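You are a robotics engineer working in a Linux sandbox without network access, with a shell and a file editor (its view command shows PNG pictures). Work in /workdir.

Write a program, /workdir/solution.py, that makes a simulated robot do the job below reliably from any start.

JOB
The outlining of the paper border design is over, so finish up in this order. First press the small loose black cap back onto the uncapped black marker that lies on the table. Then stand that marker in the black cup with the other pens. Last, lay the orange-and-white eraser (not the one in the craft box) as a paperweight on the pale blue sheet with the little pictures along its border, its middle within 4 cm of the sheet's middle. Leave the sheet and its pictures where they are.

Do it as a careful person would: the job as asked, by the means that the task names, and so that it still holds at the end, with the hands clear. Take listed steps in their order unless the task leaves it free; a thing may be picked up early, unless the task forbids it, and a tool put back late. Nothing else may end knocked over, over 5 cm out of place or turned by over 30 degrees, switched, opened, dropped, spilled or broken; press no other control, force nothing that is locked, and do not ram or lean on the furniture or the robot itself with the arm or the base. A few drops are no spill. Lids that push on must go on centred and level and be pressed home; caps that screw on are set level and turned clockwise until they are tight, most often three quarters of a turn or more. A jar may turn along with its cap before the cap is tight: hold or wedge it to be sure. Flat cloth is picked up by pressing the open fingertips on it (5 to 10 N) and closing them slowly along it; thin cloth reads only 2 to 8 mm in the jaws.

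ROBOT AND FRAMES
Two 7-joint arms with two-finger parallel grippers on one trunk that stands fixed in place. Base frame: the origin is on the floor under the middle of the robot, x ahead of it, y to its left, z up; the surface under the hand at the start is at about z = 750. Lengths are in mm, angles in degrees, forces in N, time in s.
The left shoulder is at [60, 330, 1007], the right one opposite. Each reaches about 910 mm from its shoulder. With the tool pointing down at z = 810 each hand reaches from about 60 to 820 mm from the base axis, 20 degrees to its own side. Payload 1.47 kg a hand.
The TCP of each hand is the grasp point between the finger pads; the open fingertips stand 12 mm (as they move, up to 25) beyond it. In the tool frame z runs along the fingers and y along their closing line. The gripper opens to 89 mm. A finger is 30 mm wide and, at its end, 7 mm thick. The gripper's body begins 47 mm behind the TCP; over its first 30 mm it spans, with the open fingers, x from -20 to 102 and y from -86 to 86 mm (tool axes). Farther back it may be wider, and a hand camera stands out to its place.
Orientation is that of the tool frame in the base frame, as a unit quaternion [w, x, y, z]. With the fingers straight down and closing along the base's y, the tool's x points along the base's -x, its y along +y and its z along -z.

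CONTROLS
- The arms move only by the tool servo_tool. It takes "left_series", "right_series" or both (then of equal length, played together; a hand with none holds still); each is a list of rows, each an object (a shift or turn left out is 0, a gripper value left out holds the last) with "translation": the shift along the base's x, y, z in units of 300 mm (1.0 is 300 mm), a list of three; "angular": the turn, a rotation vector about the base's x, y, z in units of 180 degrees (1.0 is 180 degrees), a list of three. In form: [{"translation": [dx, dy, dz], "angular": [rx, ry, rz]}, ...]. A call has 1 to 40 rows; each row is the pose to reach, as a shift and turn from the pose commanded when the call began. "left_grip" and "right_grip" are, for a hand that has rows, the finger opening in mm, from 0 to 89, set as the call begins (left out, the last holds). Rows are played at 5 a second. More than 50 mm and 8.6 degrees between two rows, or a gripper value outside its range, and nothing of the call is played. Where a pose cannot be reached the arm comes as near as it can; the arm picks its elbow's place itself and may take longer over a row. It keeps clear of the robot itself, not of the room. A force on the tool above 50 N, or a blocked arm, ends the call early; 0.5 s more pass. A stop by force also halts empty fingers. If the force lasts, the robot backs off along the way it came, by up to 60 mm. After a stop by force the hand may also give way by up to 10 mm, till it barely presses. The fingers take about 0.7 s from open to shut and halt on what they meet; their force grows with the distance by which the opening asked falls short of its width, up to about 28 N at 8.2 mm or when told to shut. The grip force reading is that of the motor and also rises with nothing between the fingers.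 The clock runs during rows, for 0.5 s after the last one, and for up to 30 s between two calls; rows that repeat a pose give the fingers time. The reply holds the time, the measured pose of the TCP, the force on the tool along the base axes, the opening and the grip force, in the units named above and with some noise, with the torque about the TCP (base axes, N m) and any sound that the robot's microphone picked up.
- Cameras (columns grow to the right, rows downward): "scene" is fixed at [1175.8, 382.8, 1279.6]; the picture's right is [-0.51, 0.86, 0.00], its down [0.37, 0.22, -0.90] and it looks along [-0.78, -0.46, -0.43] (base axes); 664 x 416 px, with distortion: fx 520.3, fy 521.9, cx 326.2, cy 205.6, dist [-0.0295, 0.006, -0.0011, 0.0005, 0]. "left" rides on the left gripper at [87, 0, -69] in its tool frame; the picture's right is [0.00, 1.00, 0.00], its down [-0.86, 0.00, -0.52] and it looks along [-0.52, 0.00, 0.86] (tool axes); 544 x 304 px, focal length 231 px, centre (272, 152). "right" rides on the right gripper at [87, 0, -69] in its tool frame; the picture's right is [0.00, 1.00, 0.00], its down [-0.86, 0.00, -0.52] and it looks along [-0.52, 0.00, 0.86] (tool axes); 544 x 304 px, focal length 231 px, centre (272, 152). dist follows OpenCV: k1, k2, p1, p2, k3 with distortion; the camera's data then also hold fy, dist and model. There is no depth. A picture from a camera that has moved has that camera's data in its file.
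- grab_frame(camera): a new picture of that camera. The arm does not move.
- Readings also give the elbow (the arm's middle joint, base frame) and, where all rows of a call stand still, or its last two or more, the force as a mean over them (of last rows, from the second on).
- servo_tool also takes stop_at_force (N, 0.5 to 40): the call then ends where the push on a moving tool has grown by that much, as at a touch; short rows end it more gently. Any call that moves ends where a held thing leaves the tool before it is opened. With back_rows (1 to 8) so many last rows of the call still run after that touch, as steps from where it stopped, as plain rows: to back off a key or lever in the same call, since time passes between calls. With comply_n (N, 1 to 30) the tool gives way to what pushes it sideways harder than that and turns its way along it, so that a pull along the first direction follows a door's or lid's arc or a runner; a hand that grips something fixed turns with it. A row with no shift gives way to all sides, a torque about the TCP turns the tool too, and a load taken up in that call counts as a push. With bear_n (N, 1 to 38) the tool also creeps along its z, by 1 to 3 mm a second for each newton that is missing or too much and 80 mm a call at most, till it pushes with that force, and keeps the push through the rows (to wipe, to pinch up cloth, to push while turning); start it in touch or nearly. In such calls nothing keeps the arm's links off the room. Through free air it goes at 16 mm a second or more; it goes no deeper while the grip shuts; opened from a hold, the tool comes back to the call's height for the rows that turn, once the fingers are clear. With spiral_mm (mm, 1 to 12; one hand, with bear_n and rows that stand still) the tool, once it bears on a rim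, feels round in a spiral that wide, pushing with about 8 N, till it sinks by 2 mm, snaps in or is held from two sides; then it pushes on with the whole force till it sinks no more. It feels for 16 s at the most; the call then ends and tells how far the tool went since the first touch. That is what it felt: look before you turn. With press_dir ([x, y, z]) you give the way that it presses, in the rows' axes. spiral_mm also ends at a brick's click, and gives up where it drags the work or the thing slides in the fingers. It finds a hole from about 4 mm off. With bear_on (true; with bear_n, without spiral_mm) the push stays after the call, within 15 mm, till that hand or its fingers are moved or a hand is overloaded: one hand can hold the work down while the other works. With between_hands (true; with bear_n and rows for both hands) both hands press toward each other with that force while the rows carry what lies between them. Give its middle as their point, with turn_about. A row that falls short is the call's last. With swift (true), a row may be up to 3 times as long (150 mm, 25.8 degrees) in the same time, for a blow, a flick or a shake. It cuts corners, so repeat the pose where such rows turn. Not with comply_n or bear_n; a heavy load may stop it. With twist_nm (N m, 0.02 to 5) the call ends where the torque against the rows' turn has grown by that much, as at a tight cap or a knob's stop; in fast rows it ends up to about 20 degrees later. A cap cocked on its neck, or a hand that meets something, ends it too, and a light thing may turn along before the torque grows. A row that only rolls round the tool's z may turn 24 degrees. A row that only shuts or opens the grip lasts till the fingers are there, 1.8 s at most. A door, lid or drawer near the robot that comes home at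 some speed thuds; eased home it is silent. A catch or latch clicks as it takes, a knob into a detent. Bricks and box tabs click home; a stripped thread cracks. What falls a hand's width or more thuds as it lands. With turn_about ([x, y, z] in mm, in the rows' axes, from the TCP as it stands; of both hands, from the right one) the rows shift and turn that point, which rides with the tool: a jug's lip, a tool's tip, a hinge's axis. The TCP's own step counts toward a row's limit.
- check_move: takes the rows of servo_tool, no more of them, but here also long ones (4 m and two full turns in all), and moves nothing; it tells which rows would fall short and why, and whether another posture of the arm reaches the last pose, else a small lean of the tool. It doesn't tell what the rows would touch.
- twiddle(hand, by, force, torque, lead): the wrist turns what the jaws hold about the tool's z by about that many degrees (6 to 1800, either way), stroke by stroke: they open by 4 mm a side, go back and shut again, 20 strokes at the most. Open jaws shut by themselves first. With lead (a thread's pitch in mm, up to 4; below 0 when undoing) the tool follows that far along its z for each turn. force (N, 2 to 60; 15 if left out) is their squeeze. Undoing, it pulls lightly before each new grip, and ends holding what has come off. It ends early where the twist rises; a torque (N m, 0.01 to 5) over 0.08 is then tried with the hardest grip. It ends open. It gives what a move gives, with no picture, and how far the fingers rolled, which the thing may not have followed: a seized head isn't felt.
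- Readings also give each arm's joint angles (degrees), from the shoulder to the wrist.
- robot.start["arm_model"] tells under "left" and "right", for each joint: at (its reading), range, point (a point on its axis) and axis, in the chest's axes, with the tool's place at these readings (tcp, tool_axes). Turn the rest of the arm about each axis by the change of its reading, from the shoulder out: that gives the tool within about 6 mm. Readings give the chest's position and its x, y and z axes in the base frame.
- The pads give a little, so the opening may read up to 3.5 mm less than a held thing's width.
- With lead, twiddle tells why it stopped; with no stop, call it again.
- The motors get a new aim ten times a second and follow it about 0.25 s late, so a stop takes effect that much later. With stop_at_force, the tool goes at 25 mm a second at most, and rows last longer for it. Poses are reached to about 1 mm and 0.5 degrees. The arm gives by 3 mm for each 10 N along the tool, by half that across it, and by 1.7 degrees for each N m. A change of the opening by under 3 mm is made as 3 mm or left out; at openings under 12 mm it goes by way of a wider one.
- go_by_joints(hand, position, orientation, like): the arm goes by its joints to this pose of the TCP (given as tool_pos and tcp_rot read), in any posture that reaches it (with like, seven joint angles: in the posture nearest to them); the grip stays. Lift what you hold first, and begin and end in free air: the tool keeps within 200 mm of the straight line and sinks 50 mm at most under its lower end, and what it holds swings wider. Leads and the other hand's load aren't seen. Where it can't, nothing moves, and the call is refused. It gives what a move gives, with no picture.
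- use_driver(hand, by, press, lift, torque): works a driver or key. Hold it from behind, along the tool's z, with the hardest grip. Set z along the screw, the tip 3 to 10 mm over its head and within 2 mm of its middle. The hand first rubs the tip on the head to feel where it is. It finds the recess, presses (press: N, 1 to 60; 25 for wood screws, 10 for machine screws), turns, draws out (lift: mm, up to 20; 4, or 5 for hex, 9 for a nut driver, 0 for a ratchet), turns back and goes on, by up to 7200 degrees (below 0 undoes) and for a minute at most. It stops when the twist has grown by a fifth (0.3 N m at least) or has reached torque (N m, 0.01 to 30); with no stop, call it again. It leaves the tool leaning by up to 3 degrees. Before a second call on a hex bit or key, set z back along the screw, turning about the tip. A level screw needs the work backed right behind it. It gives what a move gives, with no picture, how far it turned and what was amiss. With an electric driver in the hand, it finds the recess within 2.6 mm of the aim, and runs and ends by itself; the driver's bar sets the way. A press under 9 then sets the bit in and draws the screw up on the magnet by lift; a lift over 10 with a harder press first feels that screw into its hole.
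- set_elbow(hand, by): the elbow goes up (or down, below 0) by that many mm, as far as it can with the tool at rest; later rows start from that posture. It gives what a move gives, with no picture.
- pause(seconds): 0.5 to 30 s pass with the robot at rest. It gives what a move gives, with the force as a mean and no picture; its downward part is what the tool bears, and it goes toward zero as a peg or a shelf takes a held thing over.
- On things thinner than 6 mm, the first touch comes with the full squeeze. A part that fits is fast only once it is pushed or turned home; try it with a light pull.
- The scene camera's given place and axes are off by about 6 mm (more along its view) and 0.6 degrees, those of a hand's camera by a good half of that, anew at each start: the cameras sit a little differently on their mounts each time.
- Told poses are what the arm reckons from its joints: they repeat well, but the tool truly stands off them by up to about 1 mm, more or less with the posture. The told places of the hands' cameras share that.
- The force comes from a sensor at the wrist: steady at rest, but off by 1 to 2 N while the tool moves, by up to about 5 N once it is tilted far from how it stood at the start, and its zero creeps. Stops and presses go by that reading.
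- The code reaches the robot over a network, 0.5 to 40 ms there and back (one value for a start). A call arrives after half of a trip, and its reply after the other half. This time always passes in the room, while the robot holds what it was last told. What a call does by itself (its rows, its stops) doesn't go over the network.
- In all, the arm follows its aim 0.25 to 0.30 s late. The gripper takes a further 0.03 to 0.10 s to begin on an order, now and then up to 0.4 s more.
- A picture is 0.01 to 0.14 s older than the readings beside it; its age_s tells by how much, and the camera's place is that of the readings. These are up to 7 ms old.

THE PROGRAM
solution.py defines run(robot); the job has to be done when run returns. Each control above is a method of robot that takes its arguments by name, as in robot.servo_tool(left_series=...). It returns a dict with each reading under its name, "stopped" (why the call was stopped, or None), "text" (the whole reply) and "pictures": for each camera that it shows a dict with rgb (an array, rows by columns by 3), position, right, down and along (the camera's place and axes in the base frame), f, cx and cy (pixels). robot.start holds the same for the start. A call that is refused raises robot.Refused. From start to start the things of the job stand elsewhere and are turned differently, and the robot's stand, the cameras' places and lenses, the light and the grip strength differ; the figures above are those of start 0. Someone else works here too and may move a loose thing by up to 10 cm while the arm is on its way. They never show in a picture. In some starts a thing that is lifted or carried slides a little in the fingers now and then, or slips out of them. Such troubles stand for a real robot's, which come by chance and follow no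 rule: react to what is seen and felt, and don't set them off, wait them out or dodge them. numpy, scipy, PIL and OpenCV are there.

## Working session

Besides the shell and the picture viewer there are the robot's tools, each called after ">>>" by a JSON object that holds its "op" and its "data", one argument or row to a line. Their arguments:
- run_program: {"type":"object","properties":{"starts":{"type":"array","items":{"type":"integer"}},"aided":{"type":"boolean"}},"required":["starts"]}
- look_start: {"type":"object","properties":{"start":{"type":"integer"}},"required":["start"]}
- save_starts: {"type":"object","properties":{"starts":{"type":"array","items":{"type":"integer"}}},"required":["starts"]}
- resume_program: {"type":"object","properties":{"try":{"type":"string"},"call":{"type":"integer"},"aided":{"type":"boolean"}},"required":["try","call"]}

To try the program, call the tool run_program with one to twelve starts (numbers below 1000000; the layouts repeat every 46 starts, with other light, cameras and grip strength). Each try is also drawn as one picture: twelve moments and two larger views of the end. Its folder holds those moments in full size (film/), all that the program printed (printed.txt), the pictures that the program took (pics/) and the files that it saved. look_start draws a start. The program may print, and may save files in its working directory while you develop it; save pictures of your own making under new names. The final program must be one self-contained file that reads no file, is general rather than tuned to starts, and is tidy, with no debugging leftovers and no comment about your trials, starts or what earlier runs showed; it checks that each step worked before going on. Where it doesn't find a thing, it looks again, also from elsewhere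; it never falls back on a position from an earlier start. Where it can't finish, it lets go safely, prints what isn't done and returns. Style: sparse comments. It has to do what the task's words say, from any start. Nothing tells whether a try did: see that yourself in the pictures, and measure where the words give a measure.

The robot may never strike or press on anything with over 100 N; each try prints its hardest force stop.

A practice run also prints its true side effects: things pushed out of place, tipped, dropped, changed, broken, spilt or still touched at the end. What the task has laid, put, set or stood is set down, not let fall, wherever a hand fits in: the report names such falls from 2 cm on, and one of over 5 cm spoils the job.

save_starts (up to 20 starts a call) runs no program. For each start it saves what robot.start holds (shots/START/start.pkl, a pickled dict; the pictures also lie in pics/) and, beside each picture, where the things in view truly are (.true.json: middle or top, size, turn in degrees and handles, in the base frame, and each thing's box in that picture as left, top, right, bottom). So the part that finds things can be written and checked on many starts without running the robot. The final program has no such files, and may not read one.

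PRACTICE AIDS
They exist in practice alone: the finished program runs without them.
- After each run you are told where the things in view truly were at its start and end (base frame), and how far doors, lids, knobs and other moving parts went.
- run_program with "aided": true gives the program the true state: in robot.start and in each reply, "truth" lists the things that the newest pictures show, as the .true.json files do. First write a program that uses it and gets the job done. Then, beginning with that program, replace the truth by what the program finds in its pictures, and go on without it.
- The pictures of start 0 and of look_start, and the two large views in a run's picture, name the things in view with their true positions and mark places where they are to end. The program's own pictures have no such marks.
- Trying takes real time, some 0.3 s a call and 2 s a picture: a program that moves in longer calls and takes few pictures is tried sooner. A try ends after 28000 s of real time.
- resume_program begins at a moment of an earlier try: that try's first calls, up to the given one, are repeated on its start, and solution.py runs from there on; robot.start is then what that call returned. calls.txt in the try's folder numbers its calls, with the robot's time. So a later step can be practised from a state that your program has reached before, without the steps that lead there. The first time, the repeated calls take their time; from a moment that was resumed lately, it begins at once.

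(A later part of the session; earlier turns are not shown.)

```bash
cd /workdir && ls runs | tail -20 && wc -l dev/main.py && cat dev/tr.sh && cat dev/runview.py
```

```text
015_start2
016_start1
017_start15
018_start1
018_start3
018_start5
019_start14
019_start17
019_start23
019_start39
019_start4
019_start44
020_start0
020_start1
020_start15
020_start29
020_start31
020_start33
020_start34
020_start9
1393 dev/main.py
#!/bin/sh
# short trace: dev/tr.sh RUN [from] [to]
d=$(ls -d /workdir/runs/$1* | tail -1)
awk -v a=${2:-0} -v b=${3:-9999} '$1+0>=a && $1+0<=b' $d/trace.txt | grep -v '^ *\[' | grep -v "${SKIP:-  q \|nudge}" | cut -c1-${W:-170}
"""Rebuilds the views of a run: views(run) -> {call: (View, info)}"""
import sys, glob; sys.path.insert(0,'/workdir/dev')
from main import *
import main as M
from vis import *
np.set_printoptions(suppress=True, precision=1, linewidth=200)
def views(run):
    d=sorted(glob.glob(f'/workdir/runs/{run}*'))[-1]; V=pickle.load(open(d+'/views.pkl','rb'))
    files=[f for f in sorted(glob.glob(d+'/pics/*.png')) if '/000_' not in f]
    out={}
    for (n,info),f in zip(sorted(V.items()),files):
        assert f.endswith(info['side']+'.png'),(n,f)
        v=View(pic(f),info['camera']); T=info['hands'][info['side']][0]
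        for pose,o,_ in info['hands'].values():
            if apart(pose,T)[0]<200: v.open=v.without(fingers(o)+linkage(o),pose)
        out[n]=(v,info)
    return out
```

```bash
cd /workdir && sed -n 1,480p dev/main.py
```

```text
"""Caps the marker, stands it in the pen cup and lays the eraser on the border sheet.

Poses are 4 x 4 matrices in the base frame; mm, degrees, newtons.
"""
from collections import Counter
from contextlib import suppress
from dataclasses import dataclass
from itertools import chain, islice, product
from typing import Callable, NamedTuple

import cv2
import numpy as np
from numpy.linalg import inv, norm
from scipy.spatial.transform import Rotation

X, Y, Z = np.eye(3)
TABLE = 750.0
SHOULDERS = {'left': np.array([60.0, 330.0, 1007.0]), 'right': np.array([60.0, -330.0, 1007.0])}
UPPER_ARM, FOREARM, WRIST_REACH = 298, 351, 638
ARM_BALLS = (0, 0, 46), (0, 66, 38), (65, 55, 38), (140, 0, 52), (220, 0, 48)
LIFT = 65  # above the odds and ends on the table
REACHES = 7, 5, 3, 2, 2  # pixels within which edges are sought, round by round
STIFFNESS = 1.1  # N per mm when the two hands push against each other


class Setback(Exception):
    """A step went wrong; it can be tried again from what is then seen."""


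class Stuck(Exception):
    """The job cannot be carried on."""


# ---------------------------------------------------------------- geometry

def shift(x=0.0, y=0.0, z=0.0):
    pose = np.eye(4)
    pose[:3, 3] = x, y, z
    return pose


def spin(vector):
    pose = np.eye(4)
    pose[:3, :3] = Rotation.from_rotvec(vector, degrees=True).as_matrix()
    return pose


def carry(pose, points):
    return np.asarray(points, float) @ pose[:3, :3].T + pose[:3, 3]


def turn_of(pose):
    return Rotation.from_matrix(pose[:3, :3]).as_rotvec(degrees=True)


def bearing(vector):
    return np.degrees(np.arctan2(vector[1], vector[0]))


def wrap(angle):
    return (angle + 180) % 360 - 180


def apart(a, b):
    return norm(a[:3, 3] - b[:3, 3]), norm(turn_of(a @ inv(b)))


def close(a, b, distance, angle):
    return bool(np.all(np.less(apart(a, b), (distance, angle))))


def ramp(value, low, high):
    return np.clip((value - low) / (high - low), 0, 1)


def tool(heading, tilt=0.0):
    """Fingers down, the camera's side facing the heading; a positive tilt raises the camera."""
    return spin(heading * Z) @ spin(-tilt * Y) @ np.diag([1.0, -1.0, -1.0, 1.0])


def lean_and_heading(pose):
    axis = np.cross(-Z, pose[:3, 2])
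    lean = axis / (norm(axis) + 1e-12) * np.degrees(np.arctan2(norm(axis), -pose[2, 2]))
    return lean, bearing((spin(-lean) @ pose)[:3, 0])


def squared(grip):
    """The pose of a round thing between flat jaws: centred, its own y along theirs."""
    return shift(grip[0, 3], 0, grip[2, 3]) @ spin(bearing([grip[0, 0], -grip[2, 0]]) * Y)


def box(xs, ys, zs):
    return np.array(list(product(xs, ys, zs)), float)


def lathe(*profile):
    """Points of a round body along x, from (x, radius) pairs."""
    angles = np.radians(np.arange(0, 360, 15))
    return np.array([(x, r * np.cos(a), r * np.sin(a)) for x, r in profile for a in angles])


# ---------------------------------------------------------------- the gripper

def finger_end(opening):
    return np.sqrt(55 ** 2 - (opening / 2 - 9) ** 2) - 30


def plate(half, ys, end, radius=3.3):
    corner = [(half - radius + radius * np.cos(a), end - radius + radius * np.sin(a))
              for a in np.radians([0, 30, 60, 90])]
    return np.array([(side * x, y, z) for x, z in corner + [(half, end - 37)] for side in (1, -1) for y in ys])


def fingers(opening):
    end, parts = finger_end(opening), []
    for side in (1, -1):
        y = side * (opening / 2 + np.array([0.4, 2.4, 7.3, 12.5]))
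        parts += [plate(14.7, y[:2], end - 0.7), plate(15.4, y[1:3], end + 0.6),
                  box((-10, 10), y[2:], (end - 36, end - 13))]
    return parts


def linkage(opening):
    end, half = finger_end(opening), opening / 2
    return [np.vstack([box((-15, 15), (side * (half + 2), side * (half + 22)), [end - 33]),
                       box((-18, 18), (side * 8, side * max(56, half + 42)), [-50])]) for side in (1, -1)]


def gripper_balls(opening):
    """Balls (x, y, z, radius) that enclose the hand; the first four are its fingertips."""
    half, end = opening / 2, finger_end(opening)
    paired = [(8, half + 4, end - 7, 8), (-8, half + 4, end - 7, 8), (0, half + 6, end - 28, 15),
              (0, half + 22, -30, 20), (0, 28, -70, 28), (0, 20, -108, 36)]
    single = [(0, 0, -145, 48), (0, 0, -195, 46), (0, 0, -247, 50), (-40, 0, -99, 26),
              (87, 0, -74, 22), (58, 0, -105, 20)]
    return np.array([(x, side * y, z, r) for x, y, z, r in paired for side in (1, -1)] + single)


def gap_between(balls, others):
    return (norm(balls[:, None, :3] - others[:, :3], axis=2) - balls[:, 3:] - others[:, 3]).min()


def pad_middle(tilt, height, opening):
    """The middle of the pads at this height above their lowest corner, in the tool frame."""
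    sin, cos = np.sin(np.radians(tilt)), np.cos(np.radians(tilt))
    x = -np.sign(sin) * max(0.0, 15 - height / (2 * abs(sin) + 1e-9))
    return np.array([x, 0, finger_end(opening) + (15 * abs(sin) - height + x * sin) / cos])


# ---------------------------------------------------------------- the things

def border(length, width, z, inset, outset, counts):
    """Pairs of points just inside and just outside a level rectangle."""
    pairs = []
    for side in (1, -1):
        pairs += [[(x, side * (width / 2 + d), z) for d in (-inset, outset)]
                  for x in np.linspace(-0.42, 0.42, counts[0]) * length]
        pairs += [[(side * (length / 2 + d), y, z) for d in (-inset, outset)]
                  for y in (np.arange(counts[1]) - (counts[1] - 1) / 2) * width / (counts[1] + 1)]
    return np.array(pairs)


def rings(inset, outset, *profile):
    return np.array([[((r + d) * np.cos(a), (r + d) * np.sin(a), z) for d in (-inset, outset)]
                     for z, r in profile for a in np.radians(np.arange(0, 360, 30))])


def black_contrast(inside, outside):
    return (ramp(1 - inside / np.maximum(outside, 1), 0.2, 0.5) * ramp(outside, 60, 95)).mean(-1)


def eraser_contrast(inside, outside):
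    """The first three pairs span the white end and the sleeve, which differ in blue but not in red."""
    red, _, blue = np.moveaxis(inside[:, :3] - outside[:, :3], -1, 0)
    rim = ramp(norm(inside[:, 3:] - outside[:, 3:], axis=-1), 5, 40).mean(-1)
    return rim * ramp(blue.min(-1), 0, 25) * ramp(np.abs(red.mean(-1)), 45, 20)


def paper_contrast(inside, outside):
    return ramp(inside - outside, 0, 1).mean(-1) * inside.mean(-1)


@dataclass(eq=False)
class Shape:
    name: str
    parts: list  # convex bodies in the shape's own frame
    height: float  # of its middle when it rests on the table
    width: float
    probes: np.ndarray
    yaws: range
    image: str = 'warmth'  # in which it is searched for
    contrast: Callable = black_contrast
    edges: str = 'warmth'  # the image in which its outline is fitted
    upright: bool = False
    grid: float = 3
    least_match: float = 0.6
    least_side: float = 0.0

    def resting(self, x, y, yaw):
        return shift(x, y, TABLE + self.height) @ spin(yaw * Z) @ spin(-90 * Y * self.upright)

    def balls(self):
        ends = np.vstack(self.parts)[:, 0]
        radius = min(self.width / 2, 12)
        return np.array([(x, 0, 0, radius) for x in np.linspace(ends.min() + radius, ends.max() - radius, 6)])


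TIP, MOUTH, SEAT, DOME = 66.7, -17.0, 56.5, 73.0
BARREL = lathe((-67, 4), (-65, 5.2), (40, 5.3))
CAP_BODY = lathe((MOUTH, 5.6), (0, 5.6), (13, 5.1), (16.5, 2.5))
BARE = Shape('marker', [BARREL, lathe((40, 4), (48, 4), (57, 2.8), (62, 1)), lathe((62, 1), (TIP, 0.3))],
             5.5, 11, border(128, 11, 0, 4, 5, (9, 1)), range(0, 180, 4))
CAPPED = Shape('marker', [BARREL, CAP_BODY + SEAT * X], 5.8, 11, border(138, 11, 0, 4, 5, (9, 1)), range(0, 180, 4))
STANDING_CAP = Shape('cap', [CAP_BODY], 17, 12.5, rings(4, 4, (-14, 5.6), (12, 5.6)), range(1),
                     upright=True, grid=2, least_side=0.35)
LYING_CAP = Shape('cap', [CAP_BODY], 6.2, 12.5, border(33, 11, 0, 4, 5, (3, 1)), range(0, 180, 15),
                  grid=2, least_side=0.35)
CUP = Shape('cup', [lathe((-45, 30), (45, 42))], 45, 84, rings(6, 8, (-43, 30), (0, 36), (44, 42)), range(1),
            upright=True, grid=6, least_match=0.42)
ERASER = Shape('eraser', [box((-30.5, 30.5), (-10.5, 10.5), [6])], 6, 22,
               np.vstack([[[(x, y, 6), (12 - x / 2, y, 6)] for x, y in ((17, 6), (24, 0), (17, -6))],
                          border(61, 21, 6, 3.5, 3.5, (4, 1))]),
               range(0, 360, 10), 'rgb', eraser_contrast, 'rgb', least_match=0.45)
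SHEET = Shape('sheet', [box((-108, 108), (-139.5, 139.5), [0])], 0, 216, border(216, 279, 0, 14, 12, (7, 7)),
              range(0, 180, 5), 'paper', paper_contrast, 'gloom', grid=8, least_match=0.5)
SHAPES = {'marker': (BARE, CAPPED), 'cap': (STANDING_CAP, LYING_CAP), 'cup': (CUP,), 'eraser': (ERASER,),
          'sheet': (SHEET,)}
CUP_WITH_PENS = lathe((-45, 32), (45, 45), (130, 56))
CUP_FLOOR = TABLE + 4
PEN_TOPS = TABLE + 177


class Thing(NamedTuple):
    shape: Shape
    pose: np.ndarray

    @property
    def place(self):
        return self.pose[:3, 3]


# ---------------------------------------------------------------- seeing

class View:
    """One picture, with the place of its camera and a mask of what is open to it."""

    def __init__(self, picture, camera):
        self.rgb = picture['rgb'].astype(np.float32)
        red, green, blue = cv2.split(self.rgb)
        self.warmth = red - 0.5 * blue
        self.gloom = 255 - 0.5 * (green + blue)
        self.value = self.rgb.max(2)
        self.paper = ramp(blue / (red + 1), 0.76, 0.9) * ramp(self.value, 120, 160)
        self.wood = ((red > 125) & (red > blue + 45) & (red > green + 5)).astype(np.float32)
        self.open = np.ones_like(red)
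        self.axes, self.eye = camera[:3, :3].T, camera[:3, 3]
        self.f, self.centre = picture['f'], np.array([picture['cx'], picture['cy']]) - 0.5

    def project(self, points):
        local = (points - self.eye) @ self.axes.T
        return self.f * local[..., :2] / np.maximum(local[..., 2:], 5) + self.centre

    @staticmethod
    def sample(image, pixels):
        flat = pixels.reshape(-1, 2).astype(np.float32)
        found = cv2.remap(image, np.resize(flat, (len(flat) // 1000 + 1, 1000, 2)), None, cv2.INTER_LINEAR)
        return found.reshape(-1, *image.shape[2:])[:len(flat)].reshape(pixels.shape[:-1] + image.shape[2:])

    def at(self, image, points):
        return self.sample(image, self.project(points))

    def without(self, parts, pose, grow=2):
        """The mask of what is open, less these bodies."""
        mask = np.zeros(self.open.shape, np.uint8)
        for part in parts:
            cv2.fillConvexPoly(mask, cv2.convexHull(self.project(carry(pose, part)).round().astype(np.int32)), 1)
        return self.open * (cv2.dilate(mask, np.ones((2 * grow + 1,) * 2, np.uint8)) == 0)

    def outline(self, parts, pose):
        """Points of a body that lie on its outline, and the outline's normals in the picture."""
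        hulls = []
        for part in parts:
            pixels = self.project(carry(pose, part))
            order = cv2.convexHull(pixels.astype(np.float32), returnPoints=False)[:, 0]
            sides = np.roll(pixels[order], -1, 0) - pixels[order]
            lengths = norm(sides, axis=1) + 1e-9
            outward = sides[:, ::-1] * [1, -1] / lengths[:, None]
            hulls.append((part[order], lengths, outward, (pixels[order] * outward).sum(1)))
        points, normals = [], []
        for hull in hulls:
            corners, lengths, outward, _ = hull
            ends = np.cumsum(lengths)
            at = np.arange(0.75, ends[-1], max(1.5, ends[-1] / 300))
            side = np.searchsorted(ends, at)
            rest = ((ends[side] - at) / lengths[side])[:, None]
            found = rest * corners[side] + (1 - rest) * np.roll(corners, -1, 0)[side]
            beside = self.project(carry(pose, found)) + outward[side]
            keep = np.ones(len(found), bool)
            for other in hulls:
                if other is not hull:
                    keep &= (beside @ other[2].T - other[3]).max(1) > 0
            points.append(found[keep])
            normals.append(outward[side][keep])
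        return np.vstack(points), np.vstack(normals)

    def edges(self, pixels, normals, reach, image):
        """Distance along each normal to the best edge, and how clear that edge is."""
        steps = np.arange(-reach - 1.5, reach + 1.6, 0.5)
        line = self.sample(getattr(self, image), pixels[:, None] + normals[:, None] * steps[:, None])
        rise = line[:, 4:] - line[:, :-4]
        if image == 'rgb':
            rise = 1.5 * norm(rise, axis=2)
        best = 1 + np.argmax(rise[:, 1:-1] * (1 - 0.3 * np.abs(steps[3:-3]) / reach), axis=1)
        before, peak, after = (rise[np.arange(len(rise)), best + k] for k in (-1, 0, 1))
        between = np.clip((before - after) / np.minimum(2 * (before - 2 * peak + after), -1e-3), -1, 1)
        return steps[best + 2] + 0.5 * between, ramp(peak, 15, 30)


class Fit(NamedTuple):
    pose: np.ndarray
    seen: float = 0.0  # share of the outline that is in view
    match: float = 0.0  # share of that which lies on an edge
    weakest: float = 0.0  # the same for the worst of its four sides


def fit(views, parts, start, freedom, image='warmth', reaches=REACHES, pivot=0.0):
    """Moves a body, as freely as `freedom` says for its own six axes, until its outline lies on edges."""
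    def pose_at(x):
        x = x * freedom
        return start @ shift(*(x[:3] + pivot * X)) @ spin(x[3:]) @ shift(-pivot)

    x = np.zeros(6)
    for reach in reaches:
        pose, nudged = pose_at(x), [pose_at(x + step) for step in 0.01 * np.eye(6)]
        found, total = [], 0
        for view in views:
            points, normals = view.outline(parts, pose)
            pixels = view.project(carry(pose, points))
            shown = view.sample(view.open, pixels + normals) > 0.9
            slopes = [100 * ((view.project(carry(other, points)) - pixels) * normals).sum(1) for other in nudged]
            found.append(np.column_stack([*slopes, *view.edges(pixels, normals, reach, image), normals])[shown])
            total += len(points)
        found = np.vstack(found)
        if len(found) < 8:
            return Fit(start)
        slope, gap, clear, facing = found[:, :6], found[:, 6], found[:, 7], found[:, 8:] @ [1, 1j]
        miss = 0 * gap
        for _ in range(4):
            weight = clear / (1 + (3 * miss / reach) ** 2) ** 2
            step = np.linalg.solve(slope.T @ (weight[:, None] * slope) + np.eye(6), slope.T @ (weight * gap) - x)
            miss = gap - slope @ step
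        x = x + step
    match = clear * np.exp(-(miss / 1.1) ** 2)
    side = np.round((np.angle(facing) - np.angle(np.sum(facing ** 2)) / 2) / (np.pi / 2)) % 4
    weakest = min(match[side == k].sum() / max(np.sum(side == k), 1) for k in range(4))
    return Fit(pose_at(x), len(found) / total, match.mean(), weakest)


def fit_resting(view, thing):
    shape = thing.shape
    freedom = np.array([0, 8, 8, 0, 0, 0] if shape.upright else [8, 8, 0, 0, 0, 8])
    return fit([view], shape.parts, thing.pose, freedom, shape.edges, (16, 10, 5, 3, 2) if shape is SHEET else REACHES)


def fit_held(views, thing, pivot, least=0.6):
    """Fits a round thing that may have slid or turned between the jaws; None if it cannot be made out."""
    freedom = np.array([5, 0.6, 3, 0, 5, 0.7])
    best = fit(views, thing.shape.parts, thing.pose, freedom, pivot=pivot)
    if close(best.pose, thing.pose, 1.5, 3):
        best = best._replace(match=best.match + 0.2)
    for enough, angles in ((least + 0.15, range(-24, 25, 12)), (least, range(-84, 85, 12))):
        for x, z, angle in product((-20, -12, -6, 0, 6, 12), (-5, 0, 5), angles) if best.match < enough else ():
            start = thing.pose @ shift(pivot, 0, z) @ spin(angle * Y) @ shift(x - pivot)
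            other = fit(views, thing.shape.parts, start, freedom, reaches=(10, 6, 3, 2), pivot=pivot)
            if other.match > best.match + 0.1 and other.seen > 0.6 * best.seen:
                best = other
    return best.pose if best.match >= least else None


def likely_places(view, shape):
    """Places on the table at which the picture could show this shape."""
    span = np.ones((int(np.clip(30 * view.f / (view.eye[2] - TABLE), 9, 61)),) * 2, np.uint8)
    if shape is ERASER:
        likely = (cv2.dilate(view.paper, span) > 0.5) & (view.value > 130) & (view.rgb[..., 0] > view.rgb[..., 2] + 8)
    elif shape is SHEET:
        likely = cv2.dilate(view.paper, span, iterations=3) > 0.5
    elif shape is CUP:
        likely = cv2.erode(view.warmth, span) < 50
    else:
        likely = view.warmth < 0.6 * cv2.morphologyEx(view.warmth, cv2.MORPH_CLOSE, span) - 10
    rows, columns = np.nonzero(likely & ((view.open > 0) | (shape is SHEET)))
    rays = np.column_stack([(np.column_stack([columns, rows]) - view.centre) / view.f, np.ones(len(rows))]) @ view.axes
    depth = (TABLE + shape.height - view.eye[2]) / np.minimum(rays[:, 2], -1e-3)
    places = (view.eye + rays * depth[:, None])[:, :2]
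    keep = (np.abs(places - [550, 100]) < [400, 500]).all(1) & (depth < 700)
    cells = np.unique(np.round(places[keep] / shape.grid) @ [1, 1j]) * shape.grid
    return np.column_stack([cells.real, cells.imag, np.full(len(cells), TABLE + shape.height)])


def contrast(view, shape, places, yaw):
    pixels = view.project(places[:, None, None] + carry(spin(yaw * Z), shape.probes))
    values = view.sample(getattr(view, shape.image), pixels)
    inside, outside = values[:, :, 0], values[:, :, 1]
    hidden = view.sample(view.open, pixels).min(-1) < 0.5
    outside[hidden] = inside[hidden]
    return shape.contrast(inside, outside)


def eraser_colours(view, pose):
    """Whether there is a plain white end, a plain orange sleeve, and plain table or paper round about."""
    def patch(points, share):
        points = carry(pose, points)
        colours = view.at(view.rgb, points)[view.at(view.open, points) > 0.5]
        if len(colours) < len(points) / 2:
            return np.zeros(3), np.inf
        colour = np.median(colours, axis=0)
        return colour, np.percentile(norm(colours - colour, axis=1), share)

    end, end_spread = patch(box((13, 17, 21, 25), (-6, -2, 2, 6), [6]), 70)
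    sleeve, sleeve_spread = patch(box(range(-24, 2, 5), (-6.5, 6.5), [6]), 70)
    around, around_spread = patch(border(61, 21, -6, 0, 16, (5, 2))[:, 1], 50)
    return (max(end_spread, sleeve_spread, around_spread - 12) < 33 and end[2] > max(0.82 * end[0], sleeve[2] + 15)
            and abs(end[0] - sleeve[0]) < 28 and sleeve[0] > max(around[0] - 25, 150))


def detect(view, shapes):
    """The things of these shapes that the picture shows, best first."""
    found = []
    for shape in shapes:
        places = likely_places(view, shape)
        if not len(places):
            continue
        scores = np.array([contrast(view, shape, places, yaw) for yaw in shape.yaws])
        best, yaws = scores.max(0), np.array(shape.yaws)[scores.argmax(0)]
        for _ in range(14 if shape is ERASER else 8):
            i = best.argmax()
            if best[i] < 0.12:
                break
            best[norm(places - places[i], axis=1) < 4 * shape.grid] = 0
            for flip in (0, 180) if shape.image == 'warmth' and not shape.upright else (0,):
                result = fit_resting(view, Thing(shape, shape.resting(*places[i, :2], yaws[i] + flip)))
                if (result.seen > 0.6 and result.match > shape.least_match and result.weakest >= shape.least_side
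                        and (shape is not ERASER or eraser_colours(view, result.pose))):
                    found.append((result.match * result.seen ** 0.5, Thing(shape, result.pose)))
    return [thing for _, thing in sorted(found, key=lambda item: -item[0])]


def free_spot(view, cup):
    """Where there is room in the cup, seen from straight above: a little away from the pens near its middle."""
    offsets = box(np.arange(-30, 31), np.arange(-30, 31), [0])
    light = ramp(view.at(view.value, cup.place + 85 * Z + offsets), 70, 130).reshape(61, 61).astype(np.float32)
    tops = cv2.morphologyEx(light, cv2.MORPH_OPEN, cv2.getStructuringElement(cv2.MORPH_ELLIPSE, (11, 11))).ravel()
    crowd = (tops * (norm(offsets, axis=1) < 28)) @ offsets
    return cup.place - 6 * crowd / max(norm(crowd), 1000)


# ---------------------------------------------------------------- the robot

class Link:
    """The robot, with its latest readings and what it has heard."""

    def __init__(self, robot):
        self.robot, self.readings, self.sounds = robot, robot.start, ''
        self.hands = [Hand(self, side) for side in ('left', 'right')]

    def servo(self, **order):
        try:
            return self.note(self.robot.servo_tool(**order))
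        except self.robot.Refused as refusal:
            raise Setback(f'a move was refused: {refusal}')

    def note(self, readings):
        self.readings = readings
        self.sounds += str(readings.get('heard') or '')
        for hand in self.hands:
            if hand.load and hand.opening < 6:
                name, hand.load = hand.load.shape.name, None
                raise Setback(f'the {name} slipped out of the fingers')
        return readings['stopped']
```

```bash
cd /workdir && sed -n 480,940p dev/main.py
```

```text
class Hand:
    def __init__(self, link, side):
        self.link, self.side, self.shoulder = link, side, SHOULDERS[side]
        self.sign = 1 if side == 'left' else -1
        self.load = None  # what it holds, posed in the tool frame
        picture = link.readings['pictures'][side]
        camera = shift(*picture['position'])
        camera[:3, :3] = np.column_stack([picture['right'], picture['down'], picture['along']])
        self.mount, self.mount_match = inv(self.pose) @ camera, 0.0

    @property
    def pose(self):
        w, x, y, z = self.link.readings[self.side + '_tcp_rot']
        pose = shift(*self.link.readings[self.side + '_tool_pos'])
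        pose[:3, :3] = Rotation.from_quat([x, y, z, w]).as_matrix()
        return pose

    @property
    def opening(self):
        return self.link.readings[self.side + '_gripper_width']

    @property
    def joints(self):
        return self.link.readings[self.side + '_joint angles']

    @property
    def force(self):
        readings = self.link.readings
        return np.array(readings.get(self.side + '_mean force', readings[self.side + '_wrist_force']))

    @property
    def held(self):
        return Thing(self.load.shape, self.pose @ self.load.pose)

    def calibrate(self, picture):
        """Corrects the camera's place from where it sees the hand's own open fingers."""
        if self.load or self.opening < 60:
            return
        view = View(picture, self.mount)
        view.open = view.without(linkage(self.opening), np.eye(4))
        result = fit([view], fingers(self.opening), np.eye(4), np.array([5, 5, 5, 0, 0, 0]), reaches=(12, 8, 5, 3, 2))
        if result.match > max(self.mount_match, 0.3):
            self.mount, self.mount_match = inv(result.pose) @ self.mount, result.match

    def azimuth(self, place):
        return bearing(place[:2] - self.shoulder[:2])

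    def twist(self, pose):
        """How far the wrist is turned from the middle of its range."""
        return wrap(lean_and_heading(pose)[1] - self.azimuth(pose[:3, 3]))

    def forearm(self, pose):
        """The wrist's place and the forearm's direction, with the elbow on top."""
        flange, behind = pose[:3, 3] - 247 * pose[:3, 2], self.shoulder
        for _ in range(3):
            outward = flange - behind - ((flange - behind) @ pose[:3, 2]) * pose[:3, 2]
            wrist = flange - 76 * outward / norm(outward)
            out = wrist - self.shoulder
            length, level = norm(out), norm(out[:2])
            corner = np.arccos(min(1, (FOREARM ** 2 + length ** 2 - UPPER_ARM ** 2) / (2 * FOREARM * length)))
            slope = np.arctan2(out[2], level) - corner - np.radians(13)
            direction = np.array([*out[:2] * np.cos(slope) / level, np.sin(slope)])
            behind = wrist - direction * level / max(np.cos(slope), 0.1)
        return wrist, direction

    def stretch(self, pose):
        """The wrist's distance from the shoulder, and how far the tool points below the line of the forearm."""
        wrist, direction = self.forearm(pose)
        below = (direction * direction[2] - Z) / norm(direction[:2])
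        return norm(wrist - self.shoulder), np.degrees(np.arcsin(np.clip(pose[:3, 2] @ below, -1, 1)))

    def balls(self, pose, opening, load=None):
        """Balls that enclose the hand, the wrist, the forearm and the load."""
        hand, (wrist, direction) = gripper_balls(opening), self.forearm(pose)
        outer = self.sign * np.cross(direction, pose[:3, 2])
        outer /= norm(outer) + 1e-9
        groups = [np.column_stack([carry(pose, hand[:, :3]), hand[:, 3]]),
                  [(*wrist - back * direction + aside * outer, radius) for back, aside, radius in ARM_BALLS]]
        if load:
            thing = load.shape.balls()
            groups.append(np.column_stack([carry(pose @ load.pose, thing[:, :3]), thing[:, 3]]))
        return np.vstack(groups)

    def path(self, waypoints, step=36.0, turn=6.5):
        """Poses from here through the waypoints, the wrist turning by way of the middle of its range."""
        poses, start = [], self.pose
        joint = self.joints[6] * self.sign
        twist = joint + wrap(self.twist(start) - joint)
        for goal in waypoints:
            (lean, heading), (new_lean, new_heading) = lean_and_heading(start), lean_and_heading(goal)
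            wanted = self.twist(goal) - twist + self.azimuth(goal[:3, 3]) - self.azimuth(start[:3, 3])
            swing = wrap(new_heading - heading)
            if abs(swing) > 20:
                swing = wanted + wrap(swing - wanted)
            count = max(apart(start, goal)[0] / step, (abs(swing) + norm(new_lean - lean)) / turn)
            for t in np.linspace(0, 1, int(count) + 2)[1:]:
                t = (t + t * t * (3 - 2 * t)) / 2
                place = start[:3, 3] + t * (goal[:3, 3] - start[:3, 3])
                poses.append(shift(*place) @ spin(lean + t * (new_lean - lean)) @ tool(heading + t * swing))
            start, twist = goal, self.twist(goal)
        return poses

    def rows(self, origin, poses):
        return [{'translation': ((pose[:3, 3] - origin[:3, 3]) / 300).tolist(),
                 'angular': (turn_of(pose @ inv(origin)) / 180).tolist()} for pose in poses]

    def reaches(self, poses):
        some = poses[::-(len(poses) // 30 + 2)][::-1]
        try:
            reply = self.link.robot.check_move(**{self.side + '_series': self.rows(self.pose, some)})
        except self.link.robot.Refused:
            return False
        return 'every row is in reach' in reply['text']

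    def follow(self, poses, grip=None, **options):
        """Plays the poses; tells whether the move was stopped."""
        origin = self.pose
        if grip is not None:
            options[self.side + '_grip'] = float(grip)
        for i in range(0, len(poses), 40):
            chunk = poses[i:i + 40]
            if self.link.servo(**{self.side + '_series': self.rows(origin, chunk)}, **options):
                return True
            origin = chunk[-1]
        return False

    def go(self, *waypoints, grip=None):
        poses = self.path(waypoints, *((26, 5) if self.load else ()))
        if self.follow(poses + poses[-1:], grip) or not close(self.pose, poses[-1], 6, 4):
            raise Setback('the arm did not get where it was sent')

    def centre_elbow(self):
        """Brings an elbow that has drifted aside back into the arm's plane, so that no joint winds up."""
        link, (_, lean, roll, *others) = self.link, self.joints
        if abs(roll) < 18:
            return
        like = [-self.sign * self.azimuth(self.forearm(self.pose)[0]), lean * np.cos(np.radians(roll)), 0, *others]
        with suppress(link.robot.Refused):
            link.note(link.robot.go_by_joints(hand=self.side, position=link.readings[self.side + '_tool_pos'],
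                                              orientation=link.readings[self.side + '_tcp_rot'],
                                              like=[float(angle) for angle in like]))

    def feel(self, *waypoints, force=3.0, step=5.0):
        """Moves until a touch; tells whether there was one."""
        return self.follow(self.path(waypoints, step, 2), stop_at_force=force)

    def nudge(self, offset):
        self.follow([shift(*offset) @ self.pose] * 3)

    def set_jaws(self, opening):
        if opening > 0:
            self.load = None
        self.follow([self.pose] * 4, opening)


class Grasp(NamedTuple):
    cost: float
    pose: np.ndarray
    width: float
    ready: bool  # whether the thing is then held as the next step needs it

    @property
    def opening(self):
        return min(self.width + 22, 89)

    @property
    def hover(self):
        return shift(z=10) @ self.pose @ shift(z=-55)


def grasps(hand, thing):
    """Ways to take a thing from the table."""
    shape, yaw = thing.shape, bearing(thing.pose[:3, 0])
    if shape is STANDING_CAP:
        for turn, tilt in product(range(-150, 151, 30), (0, 12, 25, -12, -25)):
            pose = shift(*thing.place + 5 * Z) @ tool(hand.azimuth(thing.place) + turn, tilt) @ shift(z=-14.6)
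            yield Grasp(abs(tilt) / 12, pose, shape.width, True)
        return
    if shape is LYING_CAP:
        options = [(180, 55, 0, True), *product((0, 180), (0, 20, 40, 58, -20, -40), [0], [False])]
    elif shape is ERASER:
        tilts = 0, 15, 22, 30, 38, 46, 54, -15, -30
        options = [*product((0, 180), tilts, (0, -20, 20), [True]), *product((90, -90), tilts, [0], [True])]
    else:
        options = [*product([0], (0, 12, 24), (12, 4), [True]),
                   *product((0, 180), (0, 25, 45, 58, -20, -40), (0, -25, -52, 25, 52), [False])]
    for turn, tilt, along, ready in options:
        width = 62 if abs(turn) == 90 else shape.width
        height = shape.height - (2.5 if shape is ERASER else 0.8)
        pose = (shift(*thing.place) @ tool(yaw + turn) @ shift(along) @ spin(tilt * Y)
                @ shift(*-pad_middle(tilt, height, width)))
        yield Grasp(abs(tilt) / 15 + 2 * (width > 30) + abs(along - 12 * (shape.name == 'marker')) / 20, pose, width, ready)


# ---------------------------------------------------------------- the job

class Job:
    CELLS = box(np.arange(150, 950, 5), np.arange(-400, 600, 5), [TABLE])

    def __init__(self, robot):
        self.link = Link(robot)
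        self.left, self.right = self.link.hands
        self.known = {}  # where things on the table were last seen
        self.bare_table = np.zeros(len(self.CELLS), bool)
        self.failures = []  # poses at which something went wrong
        self.snapped = False
        self.todo = ['cap the marker', 'stand the marker in the cup', 'lay the eraser on the sheet']

    def other(self, hand):
        return self.left if hand is self.right else self.right

    # ---- looking

    def view_of(self, hand, picture):
        hand.calibrate(picture)
        view = View(picture, hand.pose @ hand.mount)
        for each in self.link.hands:
            if each is hand or apart(each.pose, hand.pose)[0] < 200:
                view.open = view.without(fingers(each.opening) + linkage(each.opening), each.pose)
        self.bare_table |= view.at(view.wood * view.open, self.CELLS) > 0.9
        return view

    def look(self, hand):
        return self.view_of(hand, self.link.robot.grab_frame(camera=hand.side)['pictures'][hand.side])

    def spot(self, view, name):
        """What the view shows of one of the job's things, the likeliest first."""
        whole = view.open
        if name != 'cup' and 'cup' in self.known:
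            self.recheck_cup(view)
            view.open = view.without([CUP_WITH_PENS], self.known['cup'].pose, 0)
        for hand in self.link.hands:
            if hand.load:
                view.open = view.without(hand.held.shape.parts, hand.held.pose, 5)
        found = detect(view, SHAPES[name])
        view.open = whole
        return found

    def recheck_cup(self, view):
        result = fit_resting(view, self.known['cup'])
        if result.seen > 0.8 and result.match < 0.3:
            self.known['cup'] = (detect(view, [CUP]) or [self.known['cup']])[0]

    def survey(self):
        views = [self.view_of(hand, self.link.readings['pictures'][hand.side]) for hand in self.link.hands]
        for name in SHAPES:
            for view in views if name == 'marker' else views[::-1]:
                found = self.spot(view, name)
                if found:
                    self.known[name] = found[0]
                    break

    def look_at(self, hand, target, distance, turn=0):
        """A picture of a place on the table, from the handiest side or from one `turn` round."""
        options = []
        for aside, tilt, extra in product((0, 35, -35, 70, -70), (10, 22, 34, 46), (0, 60, 130)):
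            pose = tool(hand.azimuth(target) + turn + aside, tilt)
            pose = shift(*target - carry(pose @ hand.mount, (distance + extra) * Z)) @ pose
            cost = self.strain(hand, [pose], 89, hand.load) + abs(aside) / 50 + tilt / 30 + extra / 60
            options.append((cost + 4 * self.hidden(carry(pose, hand.mount[:3, 3]), target), pose))
        for cost, pose in sorted(options, key=lambda option: option[0])[:6]:
            if cost < np.inf and self.travel(hand, pose, None if hand.load else 89):
                return self.look(hand)
        return None

    def locate(self, hand, name):
        """Finds a thing and sees it from close by."""
        distance = {'cup': 330, 'sheet': 330}.get(name, 240)
        checked = []

        def confirm(lead):
            if any(norm(lead.place - place) < 25 for place in checked):
                return None
            checked.append(lead.place)
            for turn in (0, 70):
                view = self.look_at(hand, lead.place, distance, turn)
                found = self.spot(view, name) if view else []
                if found:
                    return found[0]
            return None

        def leads():
            if name in self.known:
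                yield self.known[name]
            spots = [np.array([x, y, TABLE]) for x, y in product((340, 560, 760), (-130, 130, 380))]
            middle = self.known[name].place if name in self.known else np.array([500, 0, TABLE])
            for turn, spot in product((0, -75, 75), sorted(spots, key=lambda spot: norm(spot - middle))):
                looker = hand if norm(spot - hand.shoulder) < 800 else self.other(hand)
                view = self.look_at(looker, spot, 380, turn)
                yield from self.spot(view, name)[:3] if view else []

        for lead in leads():
            thing = confirm(lead)
            if thing:
                self.known[name] = thing
                return thing
        raise Stuck(f'the {name} is nowhere to be seen')

    # ---- keeping clear

    def posts(self, spare=None):
        """Upright obstacles as (x, y, radius, top)."""
        posts = [(550, 100, 600, PEN_TOPS)]
        if 'cup' in self.known:
            x, y, _ = self.known['cup'].place
            posts = [(x, y, 38, TABLE + 45), (x, y, 46, TABLE + 120), (x, y, 56, PEN_TOPS)]
        loads = [hand.load.shape.name for hand in self.link.hands if hand.load]
        for name in {'marker', 'cap', 'eraser'} & set(self.known) - {spare, *loads}:
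            thing = self.known[name]
            posts += [(*carry(thing.pose, ball[:3])[:2], ball[3] - 3, TABLE + 2 * thing.shape.height - 3)
                      for ball in thing.shape.balls()]
        return np.array(posts, float)

    @staticmethod
    def distance_to(posts, balls):
        beside = np.maximum(norm(balls[:, None, :2] - posts[:, :2], axis=2) - posts[:, 2], 0)
        above = np.maximum(balls[:, None, 2] - posts[:, 3], 0)
        return (np.hypot(beside, above) - balls[:, 3:]).min()

    def hidden(self, eye, target):
        """Whether the cup or its pens stand in a line of sight."""
        if 'cup' not in self.known or norm(target - self.known['cup'].place) < 30:
            return False
        line = np.linspace([*eye, 0], [*target, 0], 20)
        return self.distance_to(self.posts()[:3], line) < 15

    def clearance(self, hand, pose, opening, load, posts):
        balls = hand.balls(pose, opening, load)
        column = np.array([[*self.other(hand).shoulder[:2], 110, 1400]])
        return min(self.distance_to(np.vstack([posts, column]), balls),
                   (balls[6:23, 2] - balls[6:23, 3]).min() - TABLE - 8)

    def strain(self, hand, poses, opening, load=None, spare=None):
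        """How awkward these poses are for the arm; infinite if they are out of reach or too tight."""
        reach, bend = 0, 90
        for length, angle in map(hand.stretch, poses):
            reach, bend = max(reach, length), min(bend, angle)
            if reach > WRIST_REACH or bend < 3:  # near zero the wrist could turn over
                return np.inf
        twist = abs(hand.twist(poses[0]))
        if twist > 162:
            return np.inf
        posts = self.posts(spare)
        gap = min(self.clearance(hand, pose, opening, load, posts) for pose in poses)
        if gap < 3:
            return np.inf
        across = -hand.sign * hand.forearm(poses[0])[0][1]
        return (max(0, reach - 600) / 25 + max(0, 25 - gap) ** 2 / 60 + max(0, 16 - bend) / 4 + (twist / 100) ** 2
                + max(0, across - 80) / 60)

    def distrust(self, pose, distance=15):
        return 3 * sum(close(pose, failure, distance, 10) for failure in self.failures)

    def room_gauge(self, hand, opening):
        """A function that tells how much room the hand would have in a pose."""
        other, posts = self.other(hand), self.posts()
        others = other.balls(other.pose, other.opening, other.load)

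        def room(pose):
            balls = hand.balls(pose, opening, hand.load)
            height = (balls[:, 2] - balls[:, 3]).min() - TABLE
            return min(self.distance_to(posts, balls), gap_between(balls, others), height - 10)

        return room

    def routes(self, hand, goal, opening, margin):
        """Ways to the goal that keep clear of things, the lowest first."""
        start, room = hand.pose, self.room_gauge(hand, opening)
        least, least_bend = min(margin, room(start) - 3, room(goal) - 3), min(0, hand.stretch(start)[1] - 3)

        def passable(poses):
            for pose in poses[2::3] + poses[1::3] + poses[::3]:
                reach, bend = hand.stretch(pose)
                if reach > WRIST_REACH + 5 or bend < least_bend or room(pose) < least:
                    return False
            return True

        def exits(pose, level):
            turned = spin(hand.azimuth(pose[:3, 3]) * Z)
            offsets = carry(turned, box((0, -50, -120, 50), (0, -70, 70), [level - pose[2, 3]]))
            return [(norm(offset[:2]), shift(*offset) @ pose) for offset in offsets
                    if passable([shift(*step) @ pose for step in np.linspace(0, offset, int(norm(offset) / 15) + 2)])]

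        if room(goal) < 0:
            return
        if passable(hand.path([goal], 18, 5)):
            yield [goal]
        for level in max(start[2, 3], goal[2, 3]) + np.array([0, 40, 80, 130, 190, 260]):
            pairs = sorted(product(exits(start, level), exits(goal, level)), key=lambda pair: pair[0][0] + pair[1][0])
            for (_, first), (_, last) in pairs[:25]:
                via = [pose for pose in (first, last) if not close(pose, start, 1, 1) and not close(pose, goal, 1, 1)]
                if via and passable(hand.path(via + [goal], 18, 5)):
                    yield via + [goal]
                    break

    def travel(self, hand, goal, opening=None, then=(), alone=True):
        """Goes to the goal if there is a clear way, and `then` could be reached from there."""
        if alone:
            self.make_way(hand, [goal, *then])
        if apart(hand.pose, goal)[0] > 100 and self.room_gauge(hand, hand.opening)(hand.pose) > 30:
            hand.centre_elbow()
        early = opening if opening and self.room_gauge(hand, opening)(hand.pose) > 12 else None
        routes = (islice(self.routes(hand, goal, early or hand.opening, margin), 3) for margin in (25, 4))
        for waypoints in chain.from_iterable(routes):
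            if hand.reaches(hand.path(waypoints + list(then))):
                hand.go(*waypoints, grip=early)
                if opening != early:
                    hand.set_jaws(opening)
                return True
        return False

    def make_way(self, hand, poses):
        """Takes the other hand out of the way of these poses."""
        other = self.other(hand)
        needed = np.vstack([hand.balls(pose, 60, hand.load) for pose in poses])
        if gap_between(needed, other.balls(other.pose, other.opening, other.load)) < 60:
            self.park(other, needed)

    def park(self, hand, needed=None):
        """Takes the hand out to its own side; a load stays low and over the table."""
        options = []
        for x, y, z in product((350, 430), range(-200, 481, 60), (870, 950, 1030) if hand.load else (1030, 1100)):
            place = np.array([x, hand.sign * y, z], float)
            pose = shift(*place) @ tool(hand.azimuth(place))
            cost = self.strain(hand, [pose], hand.opening, hand.load) + apart(hand.pose, pose)[0] / 200
            if needed is not None:
                cost += max(0, 90 - gap_between(needed, hand.balls(pose, hand.opening, hand.load))) / 8
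            if hand.load:
                cost += max(0, 130 - self.table_room(place)) / 40 + (z - 870) / 80
            else:
                cost += max(0, 400 - y) / 50
            options.append((cost, pose))
        for cost, pose in sorted(options, key=lambda option: option[0])[:4]:
            if cost < np.inf and self.travel(hand, pose, alone=False):
                return

    def table_room(self, places):
        """Distance from each place to the nearest part of the table that is not bare."""
        room = 5 * cv2.distanceTransform(self.bare_table.reshape(160, 200).astype(np.uint8), cv2.DIST_L2, 5)
        return View.sample(room, (np.asarray(places)[..., 1::-1] - [-400, 150]) / 5)

    # ---- picking up and putting down

    def choose_grasps(self, hand, thing, extra_cost):
        options = []
        for grasp in grasps(hand, thing):
            poses = [grasp.pose, grasp.hover, shift(z=LIFT) @ grasp.pose]
            cost = grasp.cost + self.strain(hand, poses, grasp.opening, spare=thing.shape.name)
            if cost < np.inf:
                cost += self.distrust(grasp.pose)
                options.append(grasp._replace(cost=cost + extra_cost(hand, thing, grasp)))
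        return sorted((grasp for grasp in options if grasp.cost < np.inf), key=lambda grasp: grasp.cost)

    def pick(self, hand, name, extra_cost):
        """Takes a thing from where it was last seen; tells whether there was a way to."""
        thing = self.known[name]
        for _ in range(5):
            for grasp in self.choose_grasps(hand, thing, extra_cost)[:8]:
                if self.travel(hand, grasp.hover, grasp.opening, [grasp.pose]):
```

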